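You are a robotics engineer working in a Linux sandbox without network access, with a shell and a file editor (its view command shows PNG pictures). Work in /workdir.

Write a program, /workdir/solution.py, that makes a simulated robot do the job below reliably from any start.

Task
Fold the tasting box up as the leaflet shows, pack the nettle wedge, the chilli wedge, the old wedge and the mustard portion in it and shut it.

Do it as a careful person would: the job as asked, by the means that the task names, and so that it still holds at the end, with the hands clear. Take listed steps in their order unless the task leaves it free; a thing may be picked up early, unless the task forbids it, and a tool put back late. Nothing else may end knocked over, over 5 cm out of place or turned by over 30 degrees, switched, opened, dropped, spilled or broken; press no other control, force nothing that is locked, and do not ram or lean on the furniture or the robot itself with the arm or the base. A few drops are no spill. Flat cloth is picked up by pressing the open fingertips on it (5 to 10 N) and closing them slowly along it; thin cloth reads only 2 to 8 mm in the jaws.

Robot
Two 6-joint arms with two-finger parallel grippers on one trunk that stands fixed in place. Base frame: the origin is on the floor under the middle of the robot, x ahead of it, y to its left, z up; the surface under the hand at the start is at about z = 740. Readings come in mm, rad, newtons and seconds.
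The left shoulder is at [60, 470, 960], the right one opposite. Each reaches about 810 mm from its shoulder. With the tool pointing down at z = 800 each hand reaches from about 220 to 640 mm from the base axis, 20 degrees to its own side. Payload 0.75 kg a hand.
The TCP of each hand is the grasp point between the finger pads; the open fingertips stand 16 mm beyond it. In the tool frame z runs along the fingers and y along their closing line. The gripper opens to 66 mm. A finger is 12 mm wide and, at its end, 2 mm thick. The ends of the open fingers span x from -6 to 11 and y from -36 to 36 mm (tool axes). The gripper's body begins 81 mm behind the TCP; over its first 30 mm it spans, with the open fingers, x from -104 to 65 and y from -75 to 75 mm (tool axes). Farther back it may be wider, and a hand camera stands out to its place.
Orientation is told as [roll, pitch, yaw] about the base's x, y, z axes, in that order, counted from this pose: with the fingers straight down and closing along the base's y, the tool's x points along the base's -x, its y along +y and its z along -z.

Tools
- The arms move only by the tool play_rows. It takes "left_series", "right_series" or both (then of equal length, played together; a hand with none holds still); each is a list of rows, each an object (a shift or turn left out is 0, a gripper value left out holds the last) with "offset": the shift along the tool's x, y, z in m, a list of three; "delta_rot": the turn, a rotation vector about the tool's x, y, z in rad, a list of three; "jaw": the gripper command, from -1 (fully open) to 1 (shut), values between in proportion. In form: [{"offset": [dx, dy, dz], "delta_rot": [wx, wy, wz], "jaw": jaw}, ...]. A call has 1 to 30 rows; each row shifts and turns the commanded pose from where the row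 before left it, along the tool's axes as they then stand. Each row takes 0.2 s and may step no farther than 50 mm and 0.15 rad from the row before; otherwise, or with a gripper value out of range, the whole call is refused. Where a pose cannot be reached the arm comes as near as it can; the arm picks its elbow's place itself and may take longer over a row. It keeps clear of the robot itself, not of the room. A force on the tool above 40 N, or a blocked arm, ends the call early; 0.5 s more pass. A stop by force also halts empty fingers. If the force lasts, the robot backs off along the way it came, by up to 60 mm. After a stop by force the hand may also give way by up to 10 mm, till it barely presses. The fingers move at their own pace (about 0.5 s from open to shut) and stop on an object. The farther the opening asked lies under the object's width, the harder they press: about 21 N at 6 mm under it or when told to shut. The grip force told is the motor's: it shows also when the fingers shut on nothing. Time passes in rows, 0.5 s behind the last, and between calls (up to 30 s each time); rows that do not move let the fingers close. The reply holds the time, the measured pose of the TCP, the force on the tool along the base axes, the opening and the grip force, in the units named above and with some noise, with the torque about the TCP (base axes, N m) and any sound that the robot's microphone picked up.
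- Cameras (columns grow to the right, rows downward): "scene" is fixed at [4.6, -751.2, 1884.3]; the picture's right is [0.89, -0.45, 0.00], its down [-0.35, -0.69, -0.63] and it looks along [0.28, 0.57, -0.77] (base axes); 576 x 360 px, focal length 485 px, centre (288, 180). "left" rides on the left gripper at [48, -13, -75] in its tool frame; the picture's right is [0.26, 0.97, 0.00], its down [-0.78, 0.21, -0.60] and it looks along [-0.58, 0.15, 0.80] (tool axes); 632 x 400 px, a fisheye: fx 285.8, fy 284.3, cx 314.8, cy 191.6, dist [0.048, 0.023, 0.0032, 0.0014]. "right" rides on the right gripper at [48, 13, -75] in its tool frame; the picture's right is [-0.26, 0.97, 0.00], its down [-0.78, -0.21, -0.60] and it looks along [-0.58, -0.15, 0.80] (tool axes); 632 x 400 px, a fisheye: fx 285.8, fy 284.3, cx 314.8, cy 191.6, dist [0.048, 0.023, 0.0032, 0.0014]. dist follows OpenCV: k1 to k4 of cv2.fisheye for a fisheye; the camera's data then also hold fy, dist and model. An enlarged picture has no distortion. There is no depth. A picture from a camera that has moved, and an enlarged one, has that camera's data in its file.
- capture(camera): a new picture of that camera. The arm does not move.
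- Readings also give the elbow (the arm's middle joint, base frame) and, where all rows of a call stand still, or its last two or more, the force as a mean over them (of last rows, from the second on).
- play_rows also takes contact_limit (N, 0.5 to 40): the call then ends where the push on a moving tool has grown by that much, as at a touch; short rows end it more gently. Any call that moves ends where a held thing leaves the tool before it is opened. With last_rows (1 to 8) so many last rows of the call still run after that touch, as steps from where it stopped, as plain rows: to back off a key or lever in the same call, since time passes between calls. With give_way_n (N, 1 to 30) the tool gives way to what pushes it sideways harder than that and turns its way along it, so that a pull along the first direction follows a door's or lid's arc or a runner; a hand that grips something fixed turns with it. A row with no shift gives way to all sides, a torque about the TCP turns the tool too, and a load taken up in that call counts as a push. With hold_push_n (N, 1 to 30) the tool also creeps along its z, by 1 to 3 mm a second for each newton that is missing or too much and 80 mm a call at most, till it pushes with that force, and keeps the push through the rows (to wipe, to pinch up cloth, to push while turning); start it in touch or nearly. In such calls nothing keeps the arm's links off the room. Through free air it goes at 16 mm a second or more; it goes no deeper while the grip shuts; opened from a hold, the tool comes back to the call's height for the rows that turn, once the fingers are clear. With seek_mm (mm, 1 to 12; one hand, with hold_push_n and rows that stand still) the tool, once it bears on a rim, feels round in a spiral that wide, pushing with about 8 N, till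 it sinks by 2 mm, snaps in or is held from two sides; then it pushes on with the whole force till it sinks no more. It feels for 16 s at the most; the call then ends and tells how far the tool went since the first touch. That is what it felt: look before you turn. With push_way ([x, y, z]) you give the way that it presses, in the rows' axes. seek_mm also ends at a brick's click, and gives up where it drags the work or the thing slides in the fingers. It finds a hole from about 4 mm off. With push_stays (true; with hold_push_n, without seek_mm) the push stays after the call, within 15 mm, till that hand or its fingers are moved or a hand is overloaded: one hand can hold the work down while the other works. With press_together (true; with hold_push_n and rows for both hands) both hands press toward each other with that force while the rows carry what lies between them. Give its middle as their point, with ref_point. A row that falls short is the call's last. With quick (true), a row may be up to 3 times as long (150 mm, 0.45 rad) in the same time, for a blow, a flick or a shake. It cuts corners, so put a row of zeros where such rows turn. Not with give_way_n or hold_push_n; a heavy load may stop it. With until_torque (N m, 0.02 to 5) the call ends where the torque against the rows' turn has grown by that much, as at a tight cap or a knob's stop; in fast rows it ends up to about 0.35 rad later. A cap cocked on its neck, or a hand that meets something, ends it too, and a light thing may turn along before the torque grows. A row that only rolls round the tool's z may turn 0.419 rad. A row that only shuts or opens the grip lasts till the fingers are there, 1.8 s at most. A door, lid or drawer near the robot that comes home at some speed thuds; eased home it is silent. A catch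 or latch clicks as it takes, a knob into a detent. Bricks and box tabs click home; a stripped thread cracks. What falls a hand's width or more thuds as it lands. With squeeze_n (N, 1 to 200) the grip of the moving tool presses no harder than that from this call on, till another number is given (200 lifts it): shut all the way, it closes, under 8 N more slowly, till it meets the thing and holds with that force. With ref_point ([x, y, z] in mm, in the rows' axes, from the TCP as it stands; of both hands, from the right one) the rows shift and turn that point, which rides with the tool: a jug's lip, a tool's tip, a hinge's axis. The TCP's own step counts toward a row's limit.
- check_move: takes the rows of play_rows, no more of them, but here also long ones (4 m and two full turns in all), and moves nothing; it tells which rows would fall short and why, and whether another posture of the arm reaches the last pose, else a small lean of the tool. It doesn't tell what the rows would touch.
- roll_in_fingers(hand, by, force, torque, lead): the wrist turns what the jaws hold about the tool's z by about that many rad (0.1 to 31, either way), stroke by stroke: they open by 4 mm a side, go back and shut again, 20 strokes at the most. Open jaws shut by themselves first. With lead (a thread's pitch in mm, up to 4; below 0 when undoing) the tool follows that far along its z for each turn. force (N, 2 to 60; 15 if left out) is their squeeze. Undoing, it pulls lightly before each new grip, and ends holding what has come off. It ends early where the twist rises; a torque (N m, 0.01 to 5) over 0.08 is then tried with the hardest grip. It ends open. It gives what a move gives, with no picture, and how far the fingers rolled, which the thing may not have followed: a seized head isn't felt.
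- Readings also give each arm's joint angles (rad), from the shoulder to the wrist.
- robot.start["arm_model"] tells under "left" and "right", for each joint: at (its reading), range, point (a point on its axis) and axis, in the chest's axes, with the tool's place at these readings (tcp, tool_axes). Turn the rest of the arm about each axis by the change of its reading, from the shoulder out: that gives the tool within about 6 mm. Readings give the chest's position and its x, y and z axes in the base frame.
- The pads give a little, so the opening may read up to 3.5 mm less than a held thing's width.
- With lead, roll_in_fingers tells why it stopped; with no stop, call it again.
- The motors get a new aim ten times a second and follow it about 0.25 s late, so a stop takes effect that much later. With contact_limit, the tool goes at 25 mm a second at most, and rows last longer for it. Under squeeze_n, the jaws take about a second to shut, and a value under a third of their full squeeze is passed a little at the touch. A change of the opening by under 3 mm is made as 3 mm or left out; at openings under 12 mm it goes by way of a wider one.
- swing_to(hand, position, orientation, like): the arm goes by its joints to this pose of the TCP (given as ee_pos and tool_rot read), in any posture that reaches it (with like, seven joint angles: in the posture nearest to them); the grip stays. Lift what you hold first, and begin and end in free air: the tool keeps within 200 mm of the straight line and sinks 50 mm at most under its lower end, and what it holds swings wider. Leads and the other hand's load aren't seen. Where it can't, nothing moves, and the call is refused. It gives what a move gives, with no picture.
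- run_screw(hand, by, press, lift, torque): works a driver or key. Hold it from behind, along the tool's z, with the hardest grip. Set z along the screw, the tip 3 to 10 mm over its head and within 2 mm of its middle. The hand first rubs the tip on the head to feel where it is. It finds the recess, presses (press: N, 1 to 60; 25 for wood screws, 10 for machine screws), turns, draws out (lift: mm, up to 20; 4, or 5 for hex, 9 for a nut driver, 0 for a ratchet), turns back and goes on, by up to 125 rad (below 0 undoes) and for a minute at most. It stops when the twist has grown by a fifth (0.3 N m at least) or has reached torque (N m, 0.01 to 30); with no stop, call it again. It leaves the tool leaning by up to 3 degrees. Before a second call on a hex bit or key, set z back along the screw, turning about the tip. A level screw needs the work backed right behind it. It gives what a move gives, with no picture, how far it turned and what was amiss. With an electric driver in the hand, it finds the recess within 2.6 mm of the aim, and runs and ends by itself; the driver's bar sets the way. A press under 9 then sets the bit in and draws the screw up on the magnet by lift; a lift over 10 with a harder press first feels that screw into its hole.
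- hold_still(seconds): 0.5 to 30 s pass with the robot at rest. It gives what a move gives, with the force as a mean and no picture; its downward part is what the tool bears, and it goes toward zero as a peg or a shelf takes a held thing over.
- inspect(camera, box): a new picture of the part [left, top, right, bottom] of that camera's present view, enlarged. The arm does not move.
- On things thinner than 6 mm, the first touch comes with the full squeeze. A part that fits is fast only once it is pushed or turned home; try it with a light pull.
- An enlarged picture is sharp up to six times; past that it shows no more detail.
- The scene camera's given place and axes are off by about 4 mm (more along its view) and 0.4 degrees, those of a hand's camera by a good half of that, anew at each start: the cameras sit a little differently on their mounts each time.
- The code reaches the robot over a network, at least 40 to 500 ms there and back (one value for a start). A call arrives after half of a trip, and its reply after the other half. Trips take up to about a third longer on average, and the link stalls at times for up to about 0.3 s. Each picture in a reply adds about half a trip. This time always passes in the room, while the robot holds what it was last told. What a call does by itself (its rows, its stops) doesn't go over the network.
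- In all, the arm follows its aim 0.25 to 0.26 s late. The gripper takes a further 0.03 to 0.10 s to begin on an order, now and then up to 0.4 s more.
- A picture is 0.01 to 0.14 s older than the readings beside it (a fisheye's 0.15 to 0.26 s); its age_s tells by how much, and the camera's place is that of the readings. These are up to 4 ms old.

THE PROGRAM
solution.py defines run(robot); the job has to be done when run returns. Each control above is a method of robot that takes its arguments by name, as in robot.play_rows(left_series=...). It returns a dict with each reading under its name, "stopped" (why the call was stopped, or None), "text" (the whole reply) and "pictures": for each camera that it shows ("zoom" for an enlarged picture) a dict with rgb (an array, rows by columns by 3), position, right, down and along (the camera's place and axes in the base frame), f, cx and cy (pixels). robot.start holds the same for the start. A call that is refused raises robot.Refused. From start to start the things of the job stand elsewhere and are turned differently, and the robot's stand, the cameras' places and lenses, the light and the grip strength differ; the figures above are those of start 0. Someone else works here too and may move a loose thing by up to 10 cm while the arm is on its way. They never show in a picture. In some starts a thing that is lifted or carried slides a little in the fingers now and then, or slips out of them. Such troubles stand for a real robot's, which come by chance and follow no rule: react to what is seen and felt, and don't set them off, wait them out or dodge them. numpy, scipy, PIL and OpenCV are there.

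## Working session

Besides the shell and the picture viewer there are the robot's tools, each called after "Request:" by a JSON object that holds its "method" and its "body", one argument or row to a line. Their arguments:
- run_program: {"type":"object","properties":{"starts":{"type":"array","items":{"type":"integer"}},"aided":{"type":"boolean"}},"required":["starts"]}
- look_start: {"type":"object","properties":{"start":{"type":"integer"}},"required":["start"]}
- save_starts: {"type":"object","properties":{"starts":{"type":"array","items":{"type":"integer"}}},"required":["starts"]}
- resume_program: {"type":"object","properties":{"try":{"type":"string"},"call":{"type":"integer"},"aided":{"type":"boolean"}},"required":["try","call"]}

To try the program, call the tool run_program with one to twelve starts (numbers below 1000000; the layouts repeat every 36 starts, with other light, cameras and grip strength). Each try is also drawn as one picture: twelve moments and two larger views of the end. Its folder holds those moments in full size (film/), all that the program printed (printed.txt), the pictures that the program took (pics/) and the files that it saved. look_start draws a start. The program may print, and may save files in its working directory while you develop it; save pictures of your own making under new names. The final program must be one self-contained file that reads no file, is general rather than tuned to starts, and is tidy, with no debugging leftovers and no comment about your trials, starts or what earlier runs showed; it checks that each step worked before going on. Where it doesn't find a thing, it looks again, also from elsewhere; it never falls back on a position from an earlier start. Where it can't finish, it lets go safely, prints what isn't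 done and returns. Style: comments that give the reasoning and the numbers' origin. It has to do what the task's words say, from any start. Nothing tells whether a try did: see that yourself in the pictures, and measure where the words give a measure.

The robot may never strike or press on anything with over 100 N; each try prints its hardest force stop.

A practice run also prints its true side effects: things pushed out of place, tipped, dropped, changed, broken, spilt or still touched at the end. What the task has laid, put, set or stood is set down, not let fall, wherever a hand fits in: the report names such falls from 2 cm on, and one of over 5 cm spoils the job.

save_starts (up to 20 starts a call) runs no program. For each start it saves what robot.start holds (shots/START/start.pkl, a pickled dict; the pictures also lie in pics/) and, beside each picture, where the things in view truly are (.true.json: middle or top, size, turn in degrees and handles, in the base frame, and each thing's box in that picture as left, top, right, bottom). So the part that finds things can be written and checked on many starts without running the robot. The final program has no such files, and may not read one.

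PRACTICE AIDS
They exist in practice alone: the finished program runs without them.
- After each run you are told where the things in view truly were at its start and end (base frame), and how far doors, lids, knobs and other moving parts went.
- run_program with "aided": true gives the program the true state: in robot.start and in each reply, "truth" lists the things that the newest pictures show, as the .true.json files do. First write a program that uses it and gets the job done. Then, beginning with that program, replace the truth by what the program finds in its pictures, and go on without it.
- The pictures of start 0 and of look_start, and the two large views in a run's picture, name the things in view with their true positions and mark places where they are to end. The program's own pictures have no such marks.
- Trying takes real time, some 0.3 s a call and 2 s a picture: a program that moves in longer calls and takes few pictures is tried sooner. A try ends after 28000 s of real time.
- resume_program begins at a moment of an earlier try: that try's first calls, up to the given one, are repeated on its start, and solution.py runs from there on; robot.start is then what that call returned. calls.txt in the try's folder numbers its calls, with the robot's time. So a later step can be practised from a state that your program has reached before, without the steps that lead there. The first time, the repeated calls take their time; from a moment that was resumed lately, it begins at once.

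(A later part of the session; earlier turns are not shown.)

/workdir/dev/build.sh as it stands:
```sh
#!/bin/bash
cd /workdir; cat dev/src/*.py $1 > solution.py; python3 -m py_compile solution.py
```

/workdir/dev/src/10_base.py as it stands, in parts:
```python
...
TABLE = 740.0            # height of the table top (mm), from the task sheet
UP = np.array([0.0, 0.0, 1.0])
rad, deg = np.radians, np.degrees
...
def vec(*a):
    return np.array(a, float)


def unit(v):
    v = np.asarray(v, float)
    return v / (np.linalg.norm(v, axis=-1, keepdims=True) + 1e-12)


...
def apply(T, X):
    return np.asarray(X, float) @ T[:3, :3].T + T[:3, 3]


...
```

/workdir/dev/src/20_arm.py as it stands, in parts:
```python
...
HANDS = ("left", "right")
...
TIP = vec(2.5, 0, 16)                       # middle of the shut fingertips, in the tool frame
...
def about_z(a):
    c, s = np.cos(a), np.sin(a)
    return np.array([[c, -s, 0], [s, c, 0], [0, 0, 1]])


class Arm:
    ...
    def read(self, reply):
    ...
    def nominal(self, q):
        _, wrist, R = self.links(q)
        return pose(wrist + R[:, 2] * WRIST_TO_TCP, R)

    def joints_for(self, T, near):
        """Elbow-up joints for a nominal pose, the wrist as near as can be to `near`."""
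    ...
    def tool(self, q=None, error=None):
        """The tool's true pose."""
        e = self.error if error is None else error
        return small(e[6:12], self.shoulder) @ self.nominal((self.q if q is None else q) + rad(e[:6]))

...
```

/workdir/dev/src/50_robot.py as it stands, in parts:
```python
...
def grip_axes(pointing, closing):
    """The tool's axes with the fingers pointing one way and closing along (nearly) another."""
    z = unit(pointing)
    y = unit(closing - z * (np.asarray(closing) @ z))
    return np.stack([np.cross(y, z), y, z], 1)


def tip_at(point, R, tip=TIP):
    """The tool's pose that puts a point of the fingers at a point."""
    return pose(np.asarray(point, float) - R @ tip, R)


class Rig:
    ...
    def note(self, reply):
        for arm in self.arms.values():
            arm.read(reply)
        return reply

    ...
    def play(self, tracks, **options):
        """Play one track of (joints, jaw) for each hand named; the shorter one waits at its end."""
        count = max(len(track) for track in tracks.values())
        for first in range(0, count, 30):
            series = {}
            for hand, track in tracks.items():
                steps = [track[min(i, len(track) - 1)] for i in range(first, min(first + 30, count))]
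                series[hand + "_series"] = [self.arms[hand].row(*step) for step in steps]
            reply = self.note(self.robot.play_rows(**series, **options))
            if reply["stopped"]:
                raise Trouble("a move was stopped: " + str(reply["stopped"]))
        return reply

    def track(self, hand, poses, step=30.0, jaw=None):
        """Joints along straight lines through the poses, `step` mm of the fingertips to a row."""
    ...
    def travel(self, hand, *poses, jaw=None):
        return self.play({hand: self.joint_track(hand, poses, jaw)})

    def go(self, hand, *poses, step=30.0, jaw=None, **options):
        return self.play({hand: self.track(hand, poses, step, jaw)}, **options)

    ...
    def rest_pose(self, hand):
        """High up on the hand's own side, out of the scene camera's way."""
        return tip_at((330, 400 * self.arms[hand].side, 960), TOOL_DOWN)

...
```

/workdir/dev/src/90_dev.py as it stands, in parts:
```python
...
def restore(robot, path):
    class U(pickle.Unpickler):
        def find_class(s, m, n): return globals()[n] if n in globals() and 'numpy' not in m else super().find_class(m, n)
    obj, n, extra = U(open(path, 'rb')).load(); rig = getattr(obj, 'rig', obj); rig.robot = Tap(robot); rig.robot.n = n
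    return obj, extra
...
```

Request:
{"method": "run_program", "body": {
  "starts": [33],
  "aided": true
}}

```text
start 33: the program ran to its end; ended at 146 s after 115 calls; force stops 0; side effects: none; picture: runs/008_start33/film.png
truly, at the start (base frame, mm): tasting box middle [382.0, 36.0, 741.0], turned 179.0 degrees; nettle wedge middle [610.0, 443.0, 752.0], turned -72.0 degrees; tasting box inside top [381.0, 34.0, 743.0], turned 179.0 degrees; chilli wedge middle [277.0, 322.0, 752.0], turned -84.0 degrees; old wedge middle [648.0, -295.0, 752.0], turned 108.0 degrees; mustard portion middle [619.0, -426.0, 752.0], turned 146.0 degrees; tasting box wall top middle [385.0, 189.0, 741.0], turned to -0.0 degrees (shut 90.0, open 0.0); tasting box inner wall middle [386.0, 218.0, 741.0], turned to -0.0 degrees (shut 90.0, open 0.0); tasting box front wall middle [385.0, 159.0, 741.0], turned to -0.0 degrees (shut 90.0, open 0.0); tasting box right front ear middle [267.0, 161.0, 741.0], turned to -0.0 degrees (shut 90.0, open 0.0); tasting box left front ear middle [503.0, 156.0, 741.0], turned to -0.0 degrees (shut 90.0, open 0.0); tasting box right side middle [263.0, 39.0, 741.0], turned to 0.0 degrees (shut 90.0, open 0.0); tasting box left side middle [500.0, 33.0, 741.0], turned to 0.0 degrees (shut 90.0, open 0.0); tasting box right back ear middle [261.0, -84.0, 741.0], turned to 0.0 degrees (shut 90.0, open 0.0); tasting box back wall middle [378.0, -87.0, 741.0], turned to -0.0 degrees (shut 90.0, open 0.0); tasting box right lid wing middle [268.0, -206.0, 741.0], turned to 0.0 degrees (shut 90.0, open 0.0)
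truly, at the end (base frame, mm): tasting box middle [393.0, 36.0, 742.0], turned 178.0 degrees; nettle wedge middle [610.0, 443.0, 752.0], turned -72.0 degrees; tasting box inside top [393.0, 34.0, 743.0], turned 178.0 degrees; old wedge middle [648.0, -295.0, 752.0], turned 108.0 degrees; mustard portion middle [619.0, -426.0, 752.0], turned 146.0 degrees; tasting box lid flap middle [384.0, -319.0, 741.0], turned to 0.0 degrees (shut 90.0, open 0.0); tasting box right lid wing middle [279.0, -206.0, 742.0], turned to 0.0 degrees (shut 90.0, open 0.0); tasting box lid middle [387.0, -205.0, 741.0], turned to 0.0 degrees (shut 90.0, open 0.0); tasting box right front ear middle [279.0, 162.0, 742.0], turned to 0.0 degrees (shut 90.0, open 0.0); tasting box front wall middle [397.0, 159.0, 742.0], turned to 0.0 degrees (shut 90.0, open 0.0); tasting box left lid wing middle [495.0, -212.0, 742.0], turned to 0.0 degrees (shut 90.0, open 0.0); tasting box left front ear middle [514.0, 155.0, 742.0], turned to 0.0 degrees (shut 90.0, open 0.0); tasting box back wall middle [390.0, -87.0, 741.0], turned to -0.0 degrees (shut 90.0, open 0.0); tasting box right back ear middle [272.0, -83.0, 742.0], turned to 0.0 degrees (shut 90.0, open 0.0); tasting box left back ear middle [508.0, -90.0, 742.0], turned to 0.0 degrees (shut 90.0, open 0.0); tasting box right side middle [275.0, 39.0, 742.0], turned to 0.0 degrees (shut 90.0, open 0.0)
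truly, parts that move: tasting box wall top turns from 90 (shut) to 0 (open) degrees: -0 at the start, -0 to -0 on the way, -0 at the end; tasting box inner wall turns from 90 (shut) to 0 (open) degrees: -0 at the start, -0 to -0 on the way, -0 at the end; tasting box front wall turns from 90 (shut) to 0 (open) degrees: -0 at the start, -0 to -0 on the way, 0 at the end; tasting box right front ear turns from 90 (shut) to 0 (open) degrees: -0 at the start, -0 to -0 on the way, 0 at the end; tasting box left front ear turns from 90 (shut) to 0 (open) degrees: -0 at the start, -0 to -0 on the way, 0 at the end; tasting box right side turns from 90 (shut) to 0 (open) degrees: 0 at the start, 0 to 0 on the way, 0 at the end; tasting box left side turns from 90 (shut) to 0 (open) degrees: 0 at the start, 0 to 0 on the way, 0 at the end; tasting box right back ear turns from 90 (shut) to 0 (open) degrees: 0 at the start, 0 to 0 on the way, 0 at the end
press l aim [40. 40.  4.] tip [40.9 38.9  7.1] w 0.0 F [-5.7  4.6  6.8] box [382.0, 35.0, 741.0] -1 t0 
press l aim [40. 40.  0.] tip [42.8 37.4  7.2] w 0.0 F [-5.9  4.1  9.6] box [383.0, 34.0, 741.0] -2 t0 
press l aim [40. 40. -4.] tip [44.2 36.   7.1] w 0.0 F [-5.7  5.6 14.2] box [385.0, 32.0, 741.0] -2 t0 
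press l aim [40. 40. -8.] tip [45.3 34.9  7. ] w 0.0 F [-7.1  7.  15.8] box [386.0, 31.0, 741.0] -2 t0 
press l aim [ 40.  40. -16.] tip [48.9 31.6  7. ] w 0.0 F [-8.3  7.5 21.8] box [389.0, 28.0, 741.0] -2 t0 
press l aim [ 40.  40. -24.] tip [51.5 29.2  6.8] w 0.0 F [-9.6  9.5 26.4] box [392.0, 26.0, 741.0] -2 t0 
 r aim [ -0. -40.  60.] tip [ -1.5 -41.8  57.1] w 0.0 F [-4.1 -3.8  2.5] box [388.0, 29.0, 742.0] -1 t0 
 settled 4 r aim [ -0. -40.  60.] tip [  1.9 -40.4  60. ] w 0.0 F [-0.9 -0.8 -4.3] box [388.0, 29.0, 742.0] -1 t0 
 r aim [-60. -60.  40.] tip [-59.2 -59.2  40. ] w 0.0 F [ 2.7  4.5 -3.9] box [388.0, 29.0, 742.0] -1 t0 
 settled 1 r aim [-60. -60.  40.] tip [-59.7 -59.5  40.7] w 0.0 F [ 2.6  4.2 -3.9] box [388.0, 29.0, 742.0] -1 t0 
 r aim [-50. -30.  20.] tip [-49.2 -30.1  22.5] w 0.0 F [-2.9 -5.6  1.7] box [388.0, 29.0, 742.0] -1 t0 
 settled 1 r aim [-50. -30.  20.] tip [-50.2 -29.6  20.1] w 0.0 F [-2.5 -5.8  2. ] box [388.0, 29.0, 742.0] -1 t0 
 r aim [ 40. -30.  20.] tip [ 42.4 -33.   20.8] w 0.0 F [-4.8 -5.5  2.4] box [388.0, 29.0, 742.0] -1 t0 
 settled 2 r aim [ 40. -30.  20.] tip [ 40.2 -29.2  20.2] w 0.0 F [ 4.8  4.1 -2.9] box [388.0, 29.0, 742.0] -1 t0 
 r aim [ 40. -40.  12.] tip [ 40.5 -40.1  11. ] w 0.0 F [ 4.7  5.4 -3.7] box [388.0, 29.0, 742.0] -1 t0 
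 settled 4 r aim [ 40. -40.  12.] tip [ 40.6 -41.2  10. ] w 0.0 F [ 4.   5.3 -3.7] box [388.0, 29.0, 742.0] -1 t0 
press r aim [ 40. -40.   8.] tip [ 41.3 -40.9  10.4] w 0.0 F [-3.5 -2.7  2.3] box [388.0, 29.0, 742.0] -1 t0 
press r aim [ 40. -40.   4.] tip [ 42.8 -39.5   7.7] w 0.0 F [-3.8 -3.8  4. ] box [389.0, 30.0, 741.0] -1 t0 
press r aim [ 40. -40.   0.] tip [ 42.9 -38.3   7.5] w 0.0 F [-3.5 -5.3  7.6] box [389.0, 31.0, 741.0] -1 t0 
press r aim [ 40. -40.  -4.] tip [ 44.6 -36.    7.4] w 0.0 F [-4.8 -6.5 10.7] box [391.0, 33.0, 741.0] -1 t0 
press r aim [ 40. -40.  -8.] tip [ 45.9 -34.3   7.5] w 0.0 F [-5.4 -6.4 13.4] box [392.0, 35.0, 741.0] -1 t0 
press r aim [ 40. -40. -16.] tip [ 48.3 -31.6   7.4] w 0.0 F [-5.6 -7.1 17.9] box [394.0, 38.0, 741.0] -1 t0 
press r aim [ 40. -40. -24.] tip [ 51.1 -27.9   7.4] w 0.0 F [-6.7 -7.4 22.8] box [397.0, 41.0, 741.0] -1 t0
```

```bash
cd /workdir; head -16 runs/008_start33/printed.txt | cut -c1-330; grep -n "" runs/008_start33/calls.txt | sed -n 60,68p; cat > dev/exp/e2.py <<'E'
def run(robot):
    rig, ex = restore(robot, '/workdir/runs/008_start33/ck_cal.pkl'); B = ex['B']; log = []
    for hand in HANDS:
        a = rig.arms[hand]; s = a.side
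        P = vec(430, 290 * s, TABLE) if hand == 'left' else vec(330, -420, TABLE)
        out = unit((P - a.shoulder) * (1, 1, 0)); lat = np.cross(UP, out)
        for tilt, roll, jaw in [(0, 0, 0), (20, 0, 0), (40, 0, 0), (-15, 0, 0), (40, 90, 0), (40, 135, 0), (40, -45, 0), (40, -90, 0), (30, 170, 0), (15, 90, 66), (15, -90, 66)]:
            R = grip_axes(out * np.sin(rad(tilt)) - UP * np.cos(rad(tilt)), lat) @ about_z(rad(roll))
            tip = TIP + (0, jaw / 2 * np.sign(-R[2, 1]), 0)
            rig.travel(hand, tip_at(P + 50 * UP, R, tip), jaw=jaw); rig.go(hand, tip_at(P + 12 * UP, R, tip))
            zs = []
            for z in (0, -6, -14):
                r = rig.go(hand, tip_at(P + z * UP, R, tip), step=6); r = rig.note(rig.robot.hold_still(seconds=0.6))
                zs.append(apply(a.tool(), tip)[2] - TABLE)
                log.append(dict(hand=hand, tilt=tilt, roll=roll, jaw=jaw, z=z, q=a.q, qc=a.joints_for(a.command, a.q), T=a.tool(), F=r[hand + '_mean force'], M=r[hand + '_moment']))
            print(hand, tilt, roll, jaw, np.array(zs), 'down in tool', -a.tool()[2, :3] * 10, a.force)
            rig.go(hand, tip_at(P + 50 * UP, R, tip))
        rig.travel(hand, rig.rest_pose(hand))
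    pickle.dump(log, open('touch.pkl', 'wb'))
E
dev/build.sh dev/exp/e2.py
```

```text
cal 20 [0.2 0.2 0.2 0.2 0.2 0.1 0.2 0.2 0.1 0.1 0.1 0.2 0.2 0.2 0.1 0.1 0.1 0.1 0.1 0.2] [array([ 0.8, -0.2,  0.3, -2.6,  0.3,  1.3,  2.2,  4.5,  0.7, -0.1,  0. ,  0.2,  0.1,  2.2, -3. , -0.2, -0.1, -0. ]), array([-0.8, -0.1, -0.2,  4.2, -0.7, -2.1, -0.8, -1.5, -0.7,  0.2,  0. , -0.2, -0.6, -0.3,  3.6,  0. , -0.2, -0.2])]
[382.2  38.5] -1.1932914802975976 box [382.0, 36.0, 741.0] -1 t0 
CHECKPOINT cal call 66
 l aim [ 0. 40. 60.] tip [-0.2 41.5 58.4] w 0.0 F [-4.   2.3  2. ] box [382.0, 36.0, 741.0] -1 t0 
 settled 1 l aim [ 0. 40. 60.] tip [ 0.2 39.7 59.1] w 0.0 F [-3.9  3.2  2.4] box [382.0, 36.0, 741.0] -1 t0 
 l aim [-60.  60.  40.] tip [-58.2  58.6  40.2] w 0.0 F [ 4.  -3.1 -3.7] box [382.0, 36.0, 741.0] -1 t0 
 settled 1 l aim [-60.  60.  40.] tip [-59.7  60.   40.3] w 0.0 F [ 5.  -4.1 -2.6] box [382.0, 36.0, 741.0] -1 t0 
 l aim [-50.  30.  20.] tip [-49.7  30.6  20.5] w 0.0 F [-3.1  3.3  1.4] box [382.0, 36.0, 741.0] -1 t0 
 settled 0 l aim [-50.  30.  20.] tip [-49.7  30.6  20.5] w 0.0 F [-3.1  3.3  1.4] box [382.0, 36.0, 741.0] -1 t0 
 l aim [40. 30. 20.] tip [39.8 32.3 19.2] w 0.0 F [-4.9  2.4  2.3] box [382.0, 36.0, 741.0] -1 t0 
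 settled 4 l aim [40. 30. 20.] tip [39.3 30.7 17.9] w 0.0 F [ 3.6 -2.4 -4.3] box [382.0, 36.0, 741.0] -1 t0 
 l aim [40. 40. 12.] tip [41.1 40.5 12.5] w 0.0 F [ 1.3 -1.4  1.2] box [382.0, 36.0, 741.0] -1 t0 
 settled 1 l aim [40. 40. 12.] tip [39.6 39.5 12.7] w 0.0 F [-3.3  2.5  1.6] box [382.0, 36.0, 741.0] -1 t0 
press l aim [40. 40.  8.] tip [39.8 39.7  8.9] w 0.0 F [-4.6  2.9  2.9] box [382.0, 36.0, 741.0] -1 t0 
press l aim [40. 40.  4.] tip [40.9 38.9  7.1] w 0.0 F [-5.7  4.6  6.8] box [382.0, 35.0, 741.0] -1 t0 
press l aim [40. 40.  0.] tip [42.8 37.4  7.2] w 0.0 F [-5.9  4.1  9.6] box [383.0, 34.0, 741.0] -2 t0 
60:60 79.0 s play_rows
61:61 80.2 s hold_still
62:62 80.3 s capture
63:63 82.7 s play_rows
64:64 82.8 s capture
65:65 83.4 s inspect
66:66 83.7 s inspect
67:67 89.5 s play_rows
68:68 90.5 s play_rows
```

Request:
{"method": "resume_program", "body": {
  "try": "008_start33",
  "call": 66,
  "aided": true
}}

```text
start 33: the program crashed; ended at 93 s after 7 calls; force stops 1, the hardest at 40 N; side effects: none; picture: runs/009_start33/film.png
truly, at the start (base frame, mm): tasting box middle [382.0, 36.0, 741.0], turned 179.0 degrees; nettle wedge middle [610.0, 443.0, 752.0], turned -72.0 degrees; tasting box inside top [381.0, 34.0, 743.0], turned 179.0 degrees; chilli wedge middle [277.0, 322.0, 752.0], turned -84.0 degrees; old wedge middle [648.0, -295.0, 752.0], turned 108.0 degrees; mustard portion middle [619.0, -426.0, 752.0], turned 146.0 degrees; tasting box wall top middle [385.0, 189.0, 741.0], turned to -0.0 degrees (shut 90.0, open 0.0); tasting box inner wall middle [386.0, 218.0, 741.0], turned to -0.0 degrees (shut 90.0, open 0.0); tasting box front wall middle [385.0, 159.0, 741.0], turned to -0.0 degrees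 (shut 90.0, open 0.0); tasting box right front ear middle [267.0, 161.0, 741.0], turned to -0.0 degrees (shut 90.0, open 0.0); tasting box left front ear middle [503.0, 156.0, 741.0], turned to -0.0 degrees (shut 90.0, open 0.0); tasting box right side middle [263.0, 39.0, 741.0], turned to 0.0 degrees (shut 90.0, open 0.0); tasting box left side middle [500.0, 33.0, 741.0], turned to 0.0 degrees (shut 90.0, open 0.0); tasting box right back ear middle [261.0, -84.0, 741.0], turned to 0.0 degrees (shut 90.0, open 0.0); tasting box back wall middle [378.0, -87.0, 741.0], turned to -0.0 degrees (shut 90.0, open 0.0); tasting box right lid wing middle [268.0, -206.0, 741.0], turned to 0.0 degrees (shut 90.0, open 0.0)
truly, at the end (base frame, mm): tasting box middle [382.0, 36.0, 741.0], turned 179.0 degrees; nettle wedge middle [610.0, 443.0, 752.0], turned -72.0 degrees; tasting box inside top [381.0, 34.0, 743.0], turned 179.0 degrees; chilli wedge middle [277.0, 322.0, 752.0], turned -84.0 degrees; old wedge middle [648.0, -295.0, 752.0], turned 108.0 degrees; mustard portion middle [619.0, -426.0, 752.0], turned 146.0 degrees; tasting box inner wall middle [386.0, 218.0, 741.0], turned to -0.0 degrees (shut 90.0, open 0.0); tasting box wall top middle [385.0, 189.0, 741.0], turned to -0.0 degrees (shut 90.0, open 0.0); tasting box front wall middle [385.0, 159.0, 741.0], turned to -0.0 degrees (shut 90.0, open 0.0); tasting box left front ear middle [503.0, 156.0, 741.0], turned to -0.0 degrees (shut 90.0, open 0.0); tasting box right front ear middle [267.0, 161.0, 741.0], turned to -0.0 degrees (shut 90.0, open 0.0); tasting box lid flap middle [373.0, -319.0, 741.0], turned to 0.0 degrees (shut 90.0, open 0.0); tasting box left side middle [500.0, 33.0, 741.0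], turned to 0.0 degrees (shut 90.0, open 0.0); tasting box right side middle [263.0, 39.0, 741.0], turned to 0.0 degrees (shut 90.0, open 0.0); tasting box lid middle [376.0, -205.0, 741.0], turned to 0.0 degrees (shut 90.0, open 0.0); tasting box right lid wing middle [268.0, -206.0, 741.0], turned to 0.0 degrees (shut 90.0, open 0.0)
truly, parts that move: tasting box wall top turns from 90 (shut) to 0 (open) degrees: -0 at the start, -0 to -0 on the way, -0 at the end; tasting box inner wall turns from 90 (shut) to 0 (open) degrees: -0 at the start, -0 to -0 on the way, -0 at the end; tasting box front wall turns from 90 (shut) to 0 (open) degrees: -0 at the start, -0 to -0 on the way, -0 at the end; tasting box right front ear turns from 90 (shut) to 0 (open) degrees: -0 at the start, -0 to -0 on the way, -0 at the end; tasting box left front ear turns from 90 (shut) to 0 (open) degrees: -0 at the start, -0 to -0 on the way, -0 at the end; tasting box right side turns from 90 (shut) to 0 (open) degrees: 0 at the start, 0 to 0 on the way, 0 at the end; tasting box left side turns from 90 (shut) to 0 (open) degrees: 0 at the start, 0 to 0 on the way, 0 at the end; tasting box right back ear turns from 90 (shut) to 0 (open) degrees: 0 at the start, 0 to 0 on the way, 0 at the end
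   call 73 play_rows [] stopped in row 2 (left hand): the force on the tool passed its limit at 40 N (the readings are from after the stop); the commanded pose is now the measured one
Traceback (most recent call last):
  File "solution.py", line 661, in run
    r = rig.go(hand, tip_at(P + z * UP, R, tip), step=6); r = rig.note(rig.robot.hold_still(seconds=0.6))
  File "solution.py", line 509, in go
    return self.play({hand: self.track(hand, poses, step, jaw)}, **options)
           ~~~~~~~~~^^^^^^^^^^^^^^^^^^^^^^^^^^^^^^^^^^^^^^^^^^^^^^^^^^^^^^^
  File "solution.py", line 469, in play
    raise Trouble("a move was stopped: " + str(reply["stopped"]))
<run_path>.Trouble: a move was stopped: stopped in row 2 (left hand): the force on the tool passed its limit at 40 N (the readings are from after the stop); the commanded pose is now the measured one
```

```bash
cd /workdir; sed -i 's/for z in (0, -6, -14):/for z in (2, -1, -4, -7):/' dev/exp/e2.py; python3 - <<'E'
s=open('dev/src/50_robot.py').read()
s=s.replace('''            if reply["stopped"]:
''','''            if reply["stopped"]:
                for hand in tracks:         # after a stop the command is the measured pose
                    arm = self.arms[hand]
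                    arm.command, arm.aim, arm.way = arm.nominal(arm.q), arm.q, np.zeros(6)
''')
open('dev/src/50_robot.py','w').write(s)
E
dev/build.sh dev/exp/e2.py
```

```text
(no output)
```

Request:
{"method": "resume_program", "body": {
  "try": "008_start33",
  "call": 66,
  "aided": true
}}

```text
start 33: the program crashed; ended at 107 s after 20 calls; force stops 1, the hardest at 41 N; side effects: none; picture: runs/010_start33/film.png
truly, at the start (base frame, mm): tasting box middle [382.0, 36.0, 741.0], turned 179.0 degrees; nettle wedge middle [610.0, 443.0, 752.0], turned -72.0 degrees; tasting box inside top [381.0, 34.0, 743.0], turned 179.0 degrees; chilli wedge middle [277.0, 322.0, 752.0], turned -84.0 degrees; old wedge middle [648.0, -295.0, 752.0], turned 108.0 degrees; mustard portion middle [619.0, -426.0, 752.0], turned 146.0 degrees; tasting box wall top middle [385.0, 189.0, 741.0], turned to -0.0 degrees (shut 90.0, open 0.0); tasting box inner wall middle [386.0, 218.0, 741.0], turned to -0.0 degrees (shut 90.0, open 0.0); tasting box front wall middle [385.0, 159.0, 741.0], turned to -0.0 degrees (shut 90.0, open 0.0); tasting box right front ear middle [267.0, 161.0, 741.0], turned to -0.0 degrees (shut 90.0, open 0.0); tasting box left front ear middle [503.0, 156.0, 741.0], turned to -0.0 degrees (shut 90.0, open 0.0); tasting box right side middle [263.0, 39.0, 741.0], turned to 0.0 degrees (shut 90.0, open 0.0); tasting box left side middle [500.0, 33.0, 741.0], turned to 0.0 degrees (shut 90.0, open 0.0); tasting box right back ear middle [261.0, -84.0, 741.0], turned to 0.0 degrees (shut 90.0, open 0.0); tasting box back wall middle [378.0, -87.0, 741.0], turned to -0.0 degrees (shut 90.0, open 0.0); tasting box right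 lid wing middle [268.0, -206.0, 741.0], turned to 0.0 degrees (shut 90.0, open 0.0)
truly, at the end (base frame, mm): tasting box middle [382.0, 36.0, 741.0], turned 179.0 degrees; nettle wedge middle [610.0, 443.0, 752.0], turned -72.0 degrees; tasting box inside top [381.0, 34.0, 743.0], turned 179.0 degrees; chilli wedge middle [277.0, 322.0, 752.0], turned -84.0 degrees; old wedge middle [648.0, -295.0, 752.0], turned 108.0 degrees; mustard portion middle [619.0, -426.0, 752.0], turned 146.0 degrees; tasting box inner wall middle [386.0, 218.0, 741.0], turned to -0.0 degrees (shut 90.0, open 0.0); tasting box wall top middle [385.0, 189.0, 741.0], turned to -0.0 degrees (shut 90.0, open 0.0); tasting box front wall middle [385.0, 159.0, 741.0], turned to -0.0 degrees (shut 90.0, open 0.0); tasting box left front ear middle [503.0, 156.0, 741.0], turned to -0.0 degrees (shut 90.0, open 0.0); tasting box right front ear middle [267.0, 161.0, 741.0], turned to -0.0 degrees (shut 90.0, open 0.0); tasting box lid flap middle [373.0, -319.0, 741.0], turned to 0.0 degrees (shut 90.0, open 0.0); tasting box left side middle [500.0, 33.0, 741.0], turned to 0.0 degrees (shut 90.0, open 0.0); tasting box right side middle [263.0, 39.0, 741.0], turned to 0.0 degrees (shut 90.0, open 0.0); tasting box lid middle [376.0, -205.0, 741.0], turned to 0.0 degrees (shut 90.0, open 0.0); tasting box right lid wing middle [268.0, -206.0, 741.0], turned to 0.0 degrees (shut 90.0, open 0.0)
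truly, parts that move: tasting box wall top turns from 90 (shut) to 0 (open) degrees: -0 at the start, -0 to -0 on the way, -0 at the end; tasting box inner wall turns from 90 (shut) to 0 (open) degrees: -0 at the start, -0 to -0 on the way, -0 at the end; tasting box front wall turns from 90 (shut) to 0 (open) degrees: -0 at the start, -0 to -0 on the way, -0 at the end; tasting box right front ear turns from 90 (shut) to 0 (open) degrees: -0 at the start, -0 to -0 on the way, -0 at the end; tasting box left front ear turns from 90 (shut) to 0 (open) degrees: -0 at the start, -0 to -0 on the way, -0 at the end; tasting box right side turns from 90 (shut) to 0 (open) degrees: 0 at the start, 0 to 0 on the way, 0 at the end; tasting box left side turns from 90 (shut) to 0 (open) degrees: 0 at the start, 0 to 0 on the way, 0 at the end; tasting box right back ear turns from 90 (shut) to 0 (open) degrees: 0 at the start, 0 to 0 on the way, 0 at the end
left 0 0 0 [0.3 0.2 0.1 0.1] down in tool [-0.  -0.1 10. ] [-11.6   7.4  22.4]
   call 86 play_rows [] stopped in row 1 (left hand): the force on the tool passed its limit at 41 N (the readings are from after the stop); the commanded pose is now the measured one
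Traceback (most recent call last):
  File "solution.py", line 664, in run
    r = rig.go(hand, tip_at(P + z * UP, R, tip), step=6); r = rig.note(rig.robot.hold_still(seconds=0.6))
  File "solution.py", line 512, in go
    return self.play({hand: self.track(hand, poses, step, jaw)}, **options)
           ~~~~~~~~~^^^^^^^^^^^^^^^^^^^^^^^^^^^^^^^^^^^^^^^^^^^^^^^^^^^^^^^
  File "solution.py", line 472, in play
    raise Trouble("a move was stopped: " + str(reply["stopped"]))
<run_path>.Trouble: a move was stopped: stopped in row 1 (left hand): the force on the tool passed its limit at 41 N (the readings are from after the stop); the commanded pose is now the measured one
```

```bash
cd /workdir; sed -i 's/for z in (2, -1, -4, -7):/low = 7 * abs(R[2, 0]) + 1 * abs(R[2, 1])\n            for z in (low + 3, low, low - 2, low - 4):/; s/tip_at(P + 12 \* UP/tip_at(P + 14 * UP/' dev/exp/e2.py; dev/build.sh dev/exp/e2.py
```

```text
(no output)
```

Request:
{"method": "resume_program", "body": {
  "try": "008_start33",
  "call": 66
}}

```text
start 33: the program crashed; ended at 109 s after 22 calls; force stops 0; side effects: none; picture: runs/011_start33/film.png
truly, at the start (base frame, mm): tasting box middle [382.0, 36.0, 741.0], turned 179.0 degrees; nettle wedge middle [610.0, 443.0, 752.0], turned -72.0 degrees; tasting box inside top [381.0, 34.0, 743.0], turned 179.0 degrees; chilli wedge middle [277.0, 322.0, 752.0], turned -84.0 degrees; old wedge middle [648.0, -295.0, 752.0], turned 108.0 degrees; mustard portion middle [619.0, -426.0, 752.0], turned 146.0 degrees; tasting box wall top middle [385.0, 189.0, 741.0], turned to -0.0 degrees (shut 90.0, open 0.0); tasting box inner wall middle [386.0, 218.0, 741.0], turned to -0.0 degrees (shut 90.0, open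 0.0); tasting box front wall middle [385.0, 159.0, 741.0], turned to -0.0 degrees (shut 90.0, open 0.0); tasting box right front ear middle [267.0, 161.0, 741.0], turned to -0.0 degrees (shut 90.0, open 0.0); tasting box left front ear middle [503.0, 156.0, 741.0], turned to -0.0 degrees (shut 90.0, open 0.0); tasting box right side middle [263.0, 39.0, 741.0], turned to 0.0 degrees (shut 90.0, open 0.0); tasting box left side middle [500.0, 33.0, 741.0], turned to 0.0 degrees (shut 90.0, open 0.0); tasting box right back ear middle [261.0, -84.0, 741.0], turned to 0.0 degrees (shut 90.0, open 0.0); tasting box back wall middle [378.0, -87.0, 741.0], turned to -0.0 degrees (shut 90.0, open 0.0); tasting box right lid wing middle [268.0, -206.0, 741.0], turned to 0.0 degrees (shut 90.0, open 0.0)
truly, at the end (base frame, mm): tasting box middle [382.0, 36.0, 741.0], turned 179.0 degrees; nettle wedge middle [610.0, 443.0, 752.0], turned -72.0 degrees; tasting box inside top [381.0, 34.0, 743.0], turned 179.0 degrees; chilli wedge middle [277.0, 322.0, 752.0], turned -84.0 degrees; old wedge middle [648.0, -295.0, 752.0], turned 108.0 degrees; mustard portion middle [619.0, -426.0, 752.0], turned 146.0 degrees; tasting box inner wall middle [386.0, 218.0, 741.0], turned to -0.0 degrees (shut 90.0, open 0.0); tasting box wall top middle [385.0, 189.0, 741.0], turned to -0.0 degrees (shut 90.0, open 0.0); tasting box front wall middle [385.0, 159.0, 741.0], turned to -0.0 degrees (shut 90.0, open 0.0); tasting box left front ear middle [503.0, 156.0, 741.0], turned to -0.0 degrees (shut 90.0, open 0.0); tasting box right front ear middle [267.0, 161.0, 741.0], turned to -0.0 degrees (shut 90.0, open 0.0); tasting box lid flap middle [373.0, -319.0, 741.0], turned to 0.0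 degrees (shut 90.0, open 0.0); tasting box left side middle [500.0, 33.0, 741.0], turned to 0.0 degrees (shut 90.0, open 0.0); tasting box right side middle [263.0, 39.0, 741.0], turned to 0.0 degrees (shut 90.0, open 0.0); tasting box lid middle [376.0, -205.0, 741.0], turned to 0.0 degrees (shut 90.0, open 0.0); tasting box right lid wing middle [268.0, -206.0, 741.0], turned to 0.0 degrees (shut 90.0, open 0.0)
truly, parts that move: tasting box wall top turns from 90 (shut) to 0 (open) degrees: -0 at the start, -0 to -0 on the way, -0 at the end; tasting box inner wall turns from 90 (shut) to 0 (open) degrees: -0 at the start, -0 to -0 on the way, -0 at the end; tasting box front wall turns from 90 (shut) to 0 (open) degrees: -0 at the start, -0 to -0 on the way, -0 at the end; tasting box right front ear turns from 90 (shut) to 0 (open) degrees: -0 at the start, -0 to -0 on the way, -0 at the end; tasting box left front ear turns from 90 (shut) to 0 (open) degrees: -0 at the start, -0 to -0 on the way, -0 at the end; tasting box right side turns from 90 (shut) to 0 (open) degrees: 0 at the start, 0 to 0 on the way, 0 at the end; tasting box left side turns from 90 (shut) to 0 (open) degrees: 0 at the start, 0 to 0 on the way, 0 at the end; tasting box right back ear turns from 90 (shut) to 0 (open) degrees: 0 at the start, 0 to 0 on the way, 0 at the end
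left 0 0 0 [1.7 0.2 0.1 0.1] down in tool [ 0.  -0.1 10. ] [-4.3  3.8 14.3]
left 20 0 0 [3.9 2.5 2.6 2.6] down in tool [3.4 0.1 9.4] [-11.2   6.2  16.3]
Traceback (most recent call last):
  File "solution.py", line 661, in run
    rig.travel(hand, tip_at(P + 50 * UP, R, tip), jaw=jaw); rig.go(hand, tip_at(P + 14 * UP, R, tip))
    ~~~~~~~~~~^^^^^^^^^^^^^^^^^^^^^^^^^^^^^^^^^^^^^^^^^^^^
  File "solution.py", line 509, in travel
    return self.play({hand: self.joint_track(hand, poses, jaw)})
                            ~~~~~~~~~~~~~~~~^^^^^^^^^^^^^^^^^^
  File "solution.py", line 500, in joint_track
    raise Trouble(f"the {hand} hand cannot reach {np.round(goal[:3, 3])}")
<run_path>.Trouble: the left hand cannot reach [422. 294. 804.]
```

```bash
cd /workdir && ls -la . dev dev/src dev/exp runs
```

```text
.:
total 68
drwxr-xr-x  8 agent agent  4096 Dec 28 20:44 .
drwxr-xr-x 22 root  root   4096 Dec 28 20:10 ..
drwxr-xr-x  2 agent agent  4096 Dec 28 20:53 __pycache__
drwxr-xr-x  4 agent agent  4096 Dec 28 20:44 dev
drwxr-xr-x  2 agent agent  4096 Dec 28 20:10 pics
drwxr-xr-x 12 agent agent  4096 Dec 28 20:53 runs
drwxr-xr-x 38 agent agent  4096 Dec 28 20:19 shots
-rw-r--r--  1 agent agent 31864 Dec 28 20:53 solution.py
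drwxr-xr-x  3 agent agent  4096 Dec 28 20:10 start0

dev:
total 87104
drwxr-xr-x 4 agent agent     4096 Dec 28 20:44 .
drwxr-xr-x 8 agent agent     4096 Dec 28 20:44 ..
-rwxr-xr-x 1 agent agent       94 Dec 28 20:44 build.sh
-rw-r--r-- 1 agent agent 68241880 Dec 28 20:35 cal1.pkl
-rw-r--r-- 1 agent agent     1087 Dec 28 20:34 cal1.py
-rw-r--r-- 1 agent agent     1063 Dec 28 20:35 cal2.py
-rw-r--r-- 1 agent agent     2560 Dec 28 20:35 cal3.py
-rw-r--r-- 1 agent agent     4046 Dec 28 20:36 cal4.pkl
-rw-r--r-- 1 agent agent     3963 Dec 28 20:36 cal4.py
drwxr-xr-x 2 agent agent     4096 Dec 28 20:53 exp
-rw-r--r-- 1 agent agent     1242 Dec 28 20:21 geom.py
-rw-r--r-- 1 agent agent  6227320 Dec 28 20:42 gripviews.pkl
-rw-r--r-- 1 agent agent      675 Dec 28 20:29 kin0.py
-rw-r--r-- 1 agent agent      999 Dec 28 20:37 lag1.py
-rw-r--r-- 1 agent agent      788 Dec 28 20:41 lag2.py
-rw-r--r-- 1 agent agent     2707 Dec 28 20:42 lag3.py
-rw-r--r-- 1 agent agent     2256 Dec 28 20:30 lib0.py
-rw-r--r-- 1 agent agent      547 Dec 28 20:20 list_starts.py
-rw-r--r-- 1 agent agent  3927173 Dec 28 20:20 m0.png
-rw-r--r-- 1 agent agent  3973336 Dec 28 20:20 m1.png
-rw-r--r-- 1 agent agent  3986136 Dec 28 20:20 m2.png
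-rw-r--r-- 1 agent agent     1086 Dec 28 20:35 plot.py
-rw-r--r-- 1 agent agent      488 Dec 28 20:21 rect0.py
-rw-r--r-- 1 agent agent      486 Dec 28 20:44 snaps.py
drwxr-xr-x 2 agent agent     4096 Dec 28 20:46 src
-rw-r--r-- 1 agent agent      902 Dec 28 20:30 top.py
-rw-r--r-- 1 agent agent    72623 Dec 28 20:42 v.png
-rw-r--r-- 1 agent agent  2652425 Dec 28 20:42 v2.png
-rw-r--r-- 1 agent agent     4127 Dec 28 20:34 vis0.py

dev/exp:
total 16
drwxr-xr-x 2 agent agent 4096 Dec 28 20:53 .
drwxr-xr-x 4 agent agent 4096 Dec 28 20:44 ..
-rw-r--r-- 1 agent agent  873 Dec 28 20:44 e1.py
-rw-r--r-- 1 agent agent 1514 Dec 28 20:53 e2.py

dev/src:
total 52
drwxr-xr-x 2 agent agent 4096 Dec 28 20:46 .
drwxr-xr-x 4 agent agent 4096 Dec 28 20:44 ..
-rw-r--r-- 1 agent agent 1986 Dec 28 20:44 10_base.py
-rw-r--r-- 1 agent agent 5679 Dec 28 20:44 20_arm.py
-rw-r--r-- 1 agent agent 1679 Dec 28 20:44 30_vision.py
-rw-r--r-- 1 agent agent 8358 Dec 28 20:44 40_blank.py
-rw-r--r-- 1 agent agent 9952 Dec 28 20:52 50_robot.py
-rw-r--r-- 1 agent agent 2696 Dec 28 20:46 90_dev.py

runs:
total 48
drwxr-xr-x 12 agent agent 4096 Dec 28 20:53 .
drwxr-xr-x  8 agent agent 4096 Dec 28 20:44 ..
drwxr-xr-x  4 agent agent 4096 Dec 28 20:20 003_start7
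drwxr-xr-x  4 agent agent 4096 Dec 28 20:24 004_start7
drwxr-xr-x  4 agent agent 4096 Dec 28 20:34 005_start10
drwxr-xr-x  4 agent agent 4096 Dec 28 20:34 005_start7
drwxr-xr-x  4 agent agent 4096 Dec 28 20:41 006_start7
drwxr-xr-x  4 agent agent 4096 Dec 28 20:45 007_start33
drwxr-xr-x  4 agent agent 4096 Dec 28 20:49 008_start33
drwxr-xr-x  4 agent agent 4096 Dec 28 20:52 009_start33
drwxr-xr-x  4 agent agent 4096 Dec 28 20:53 010_start33
drwxr-xr-x  4 agent agent 4096 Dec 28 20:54 011_start33
```

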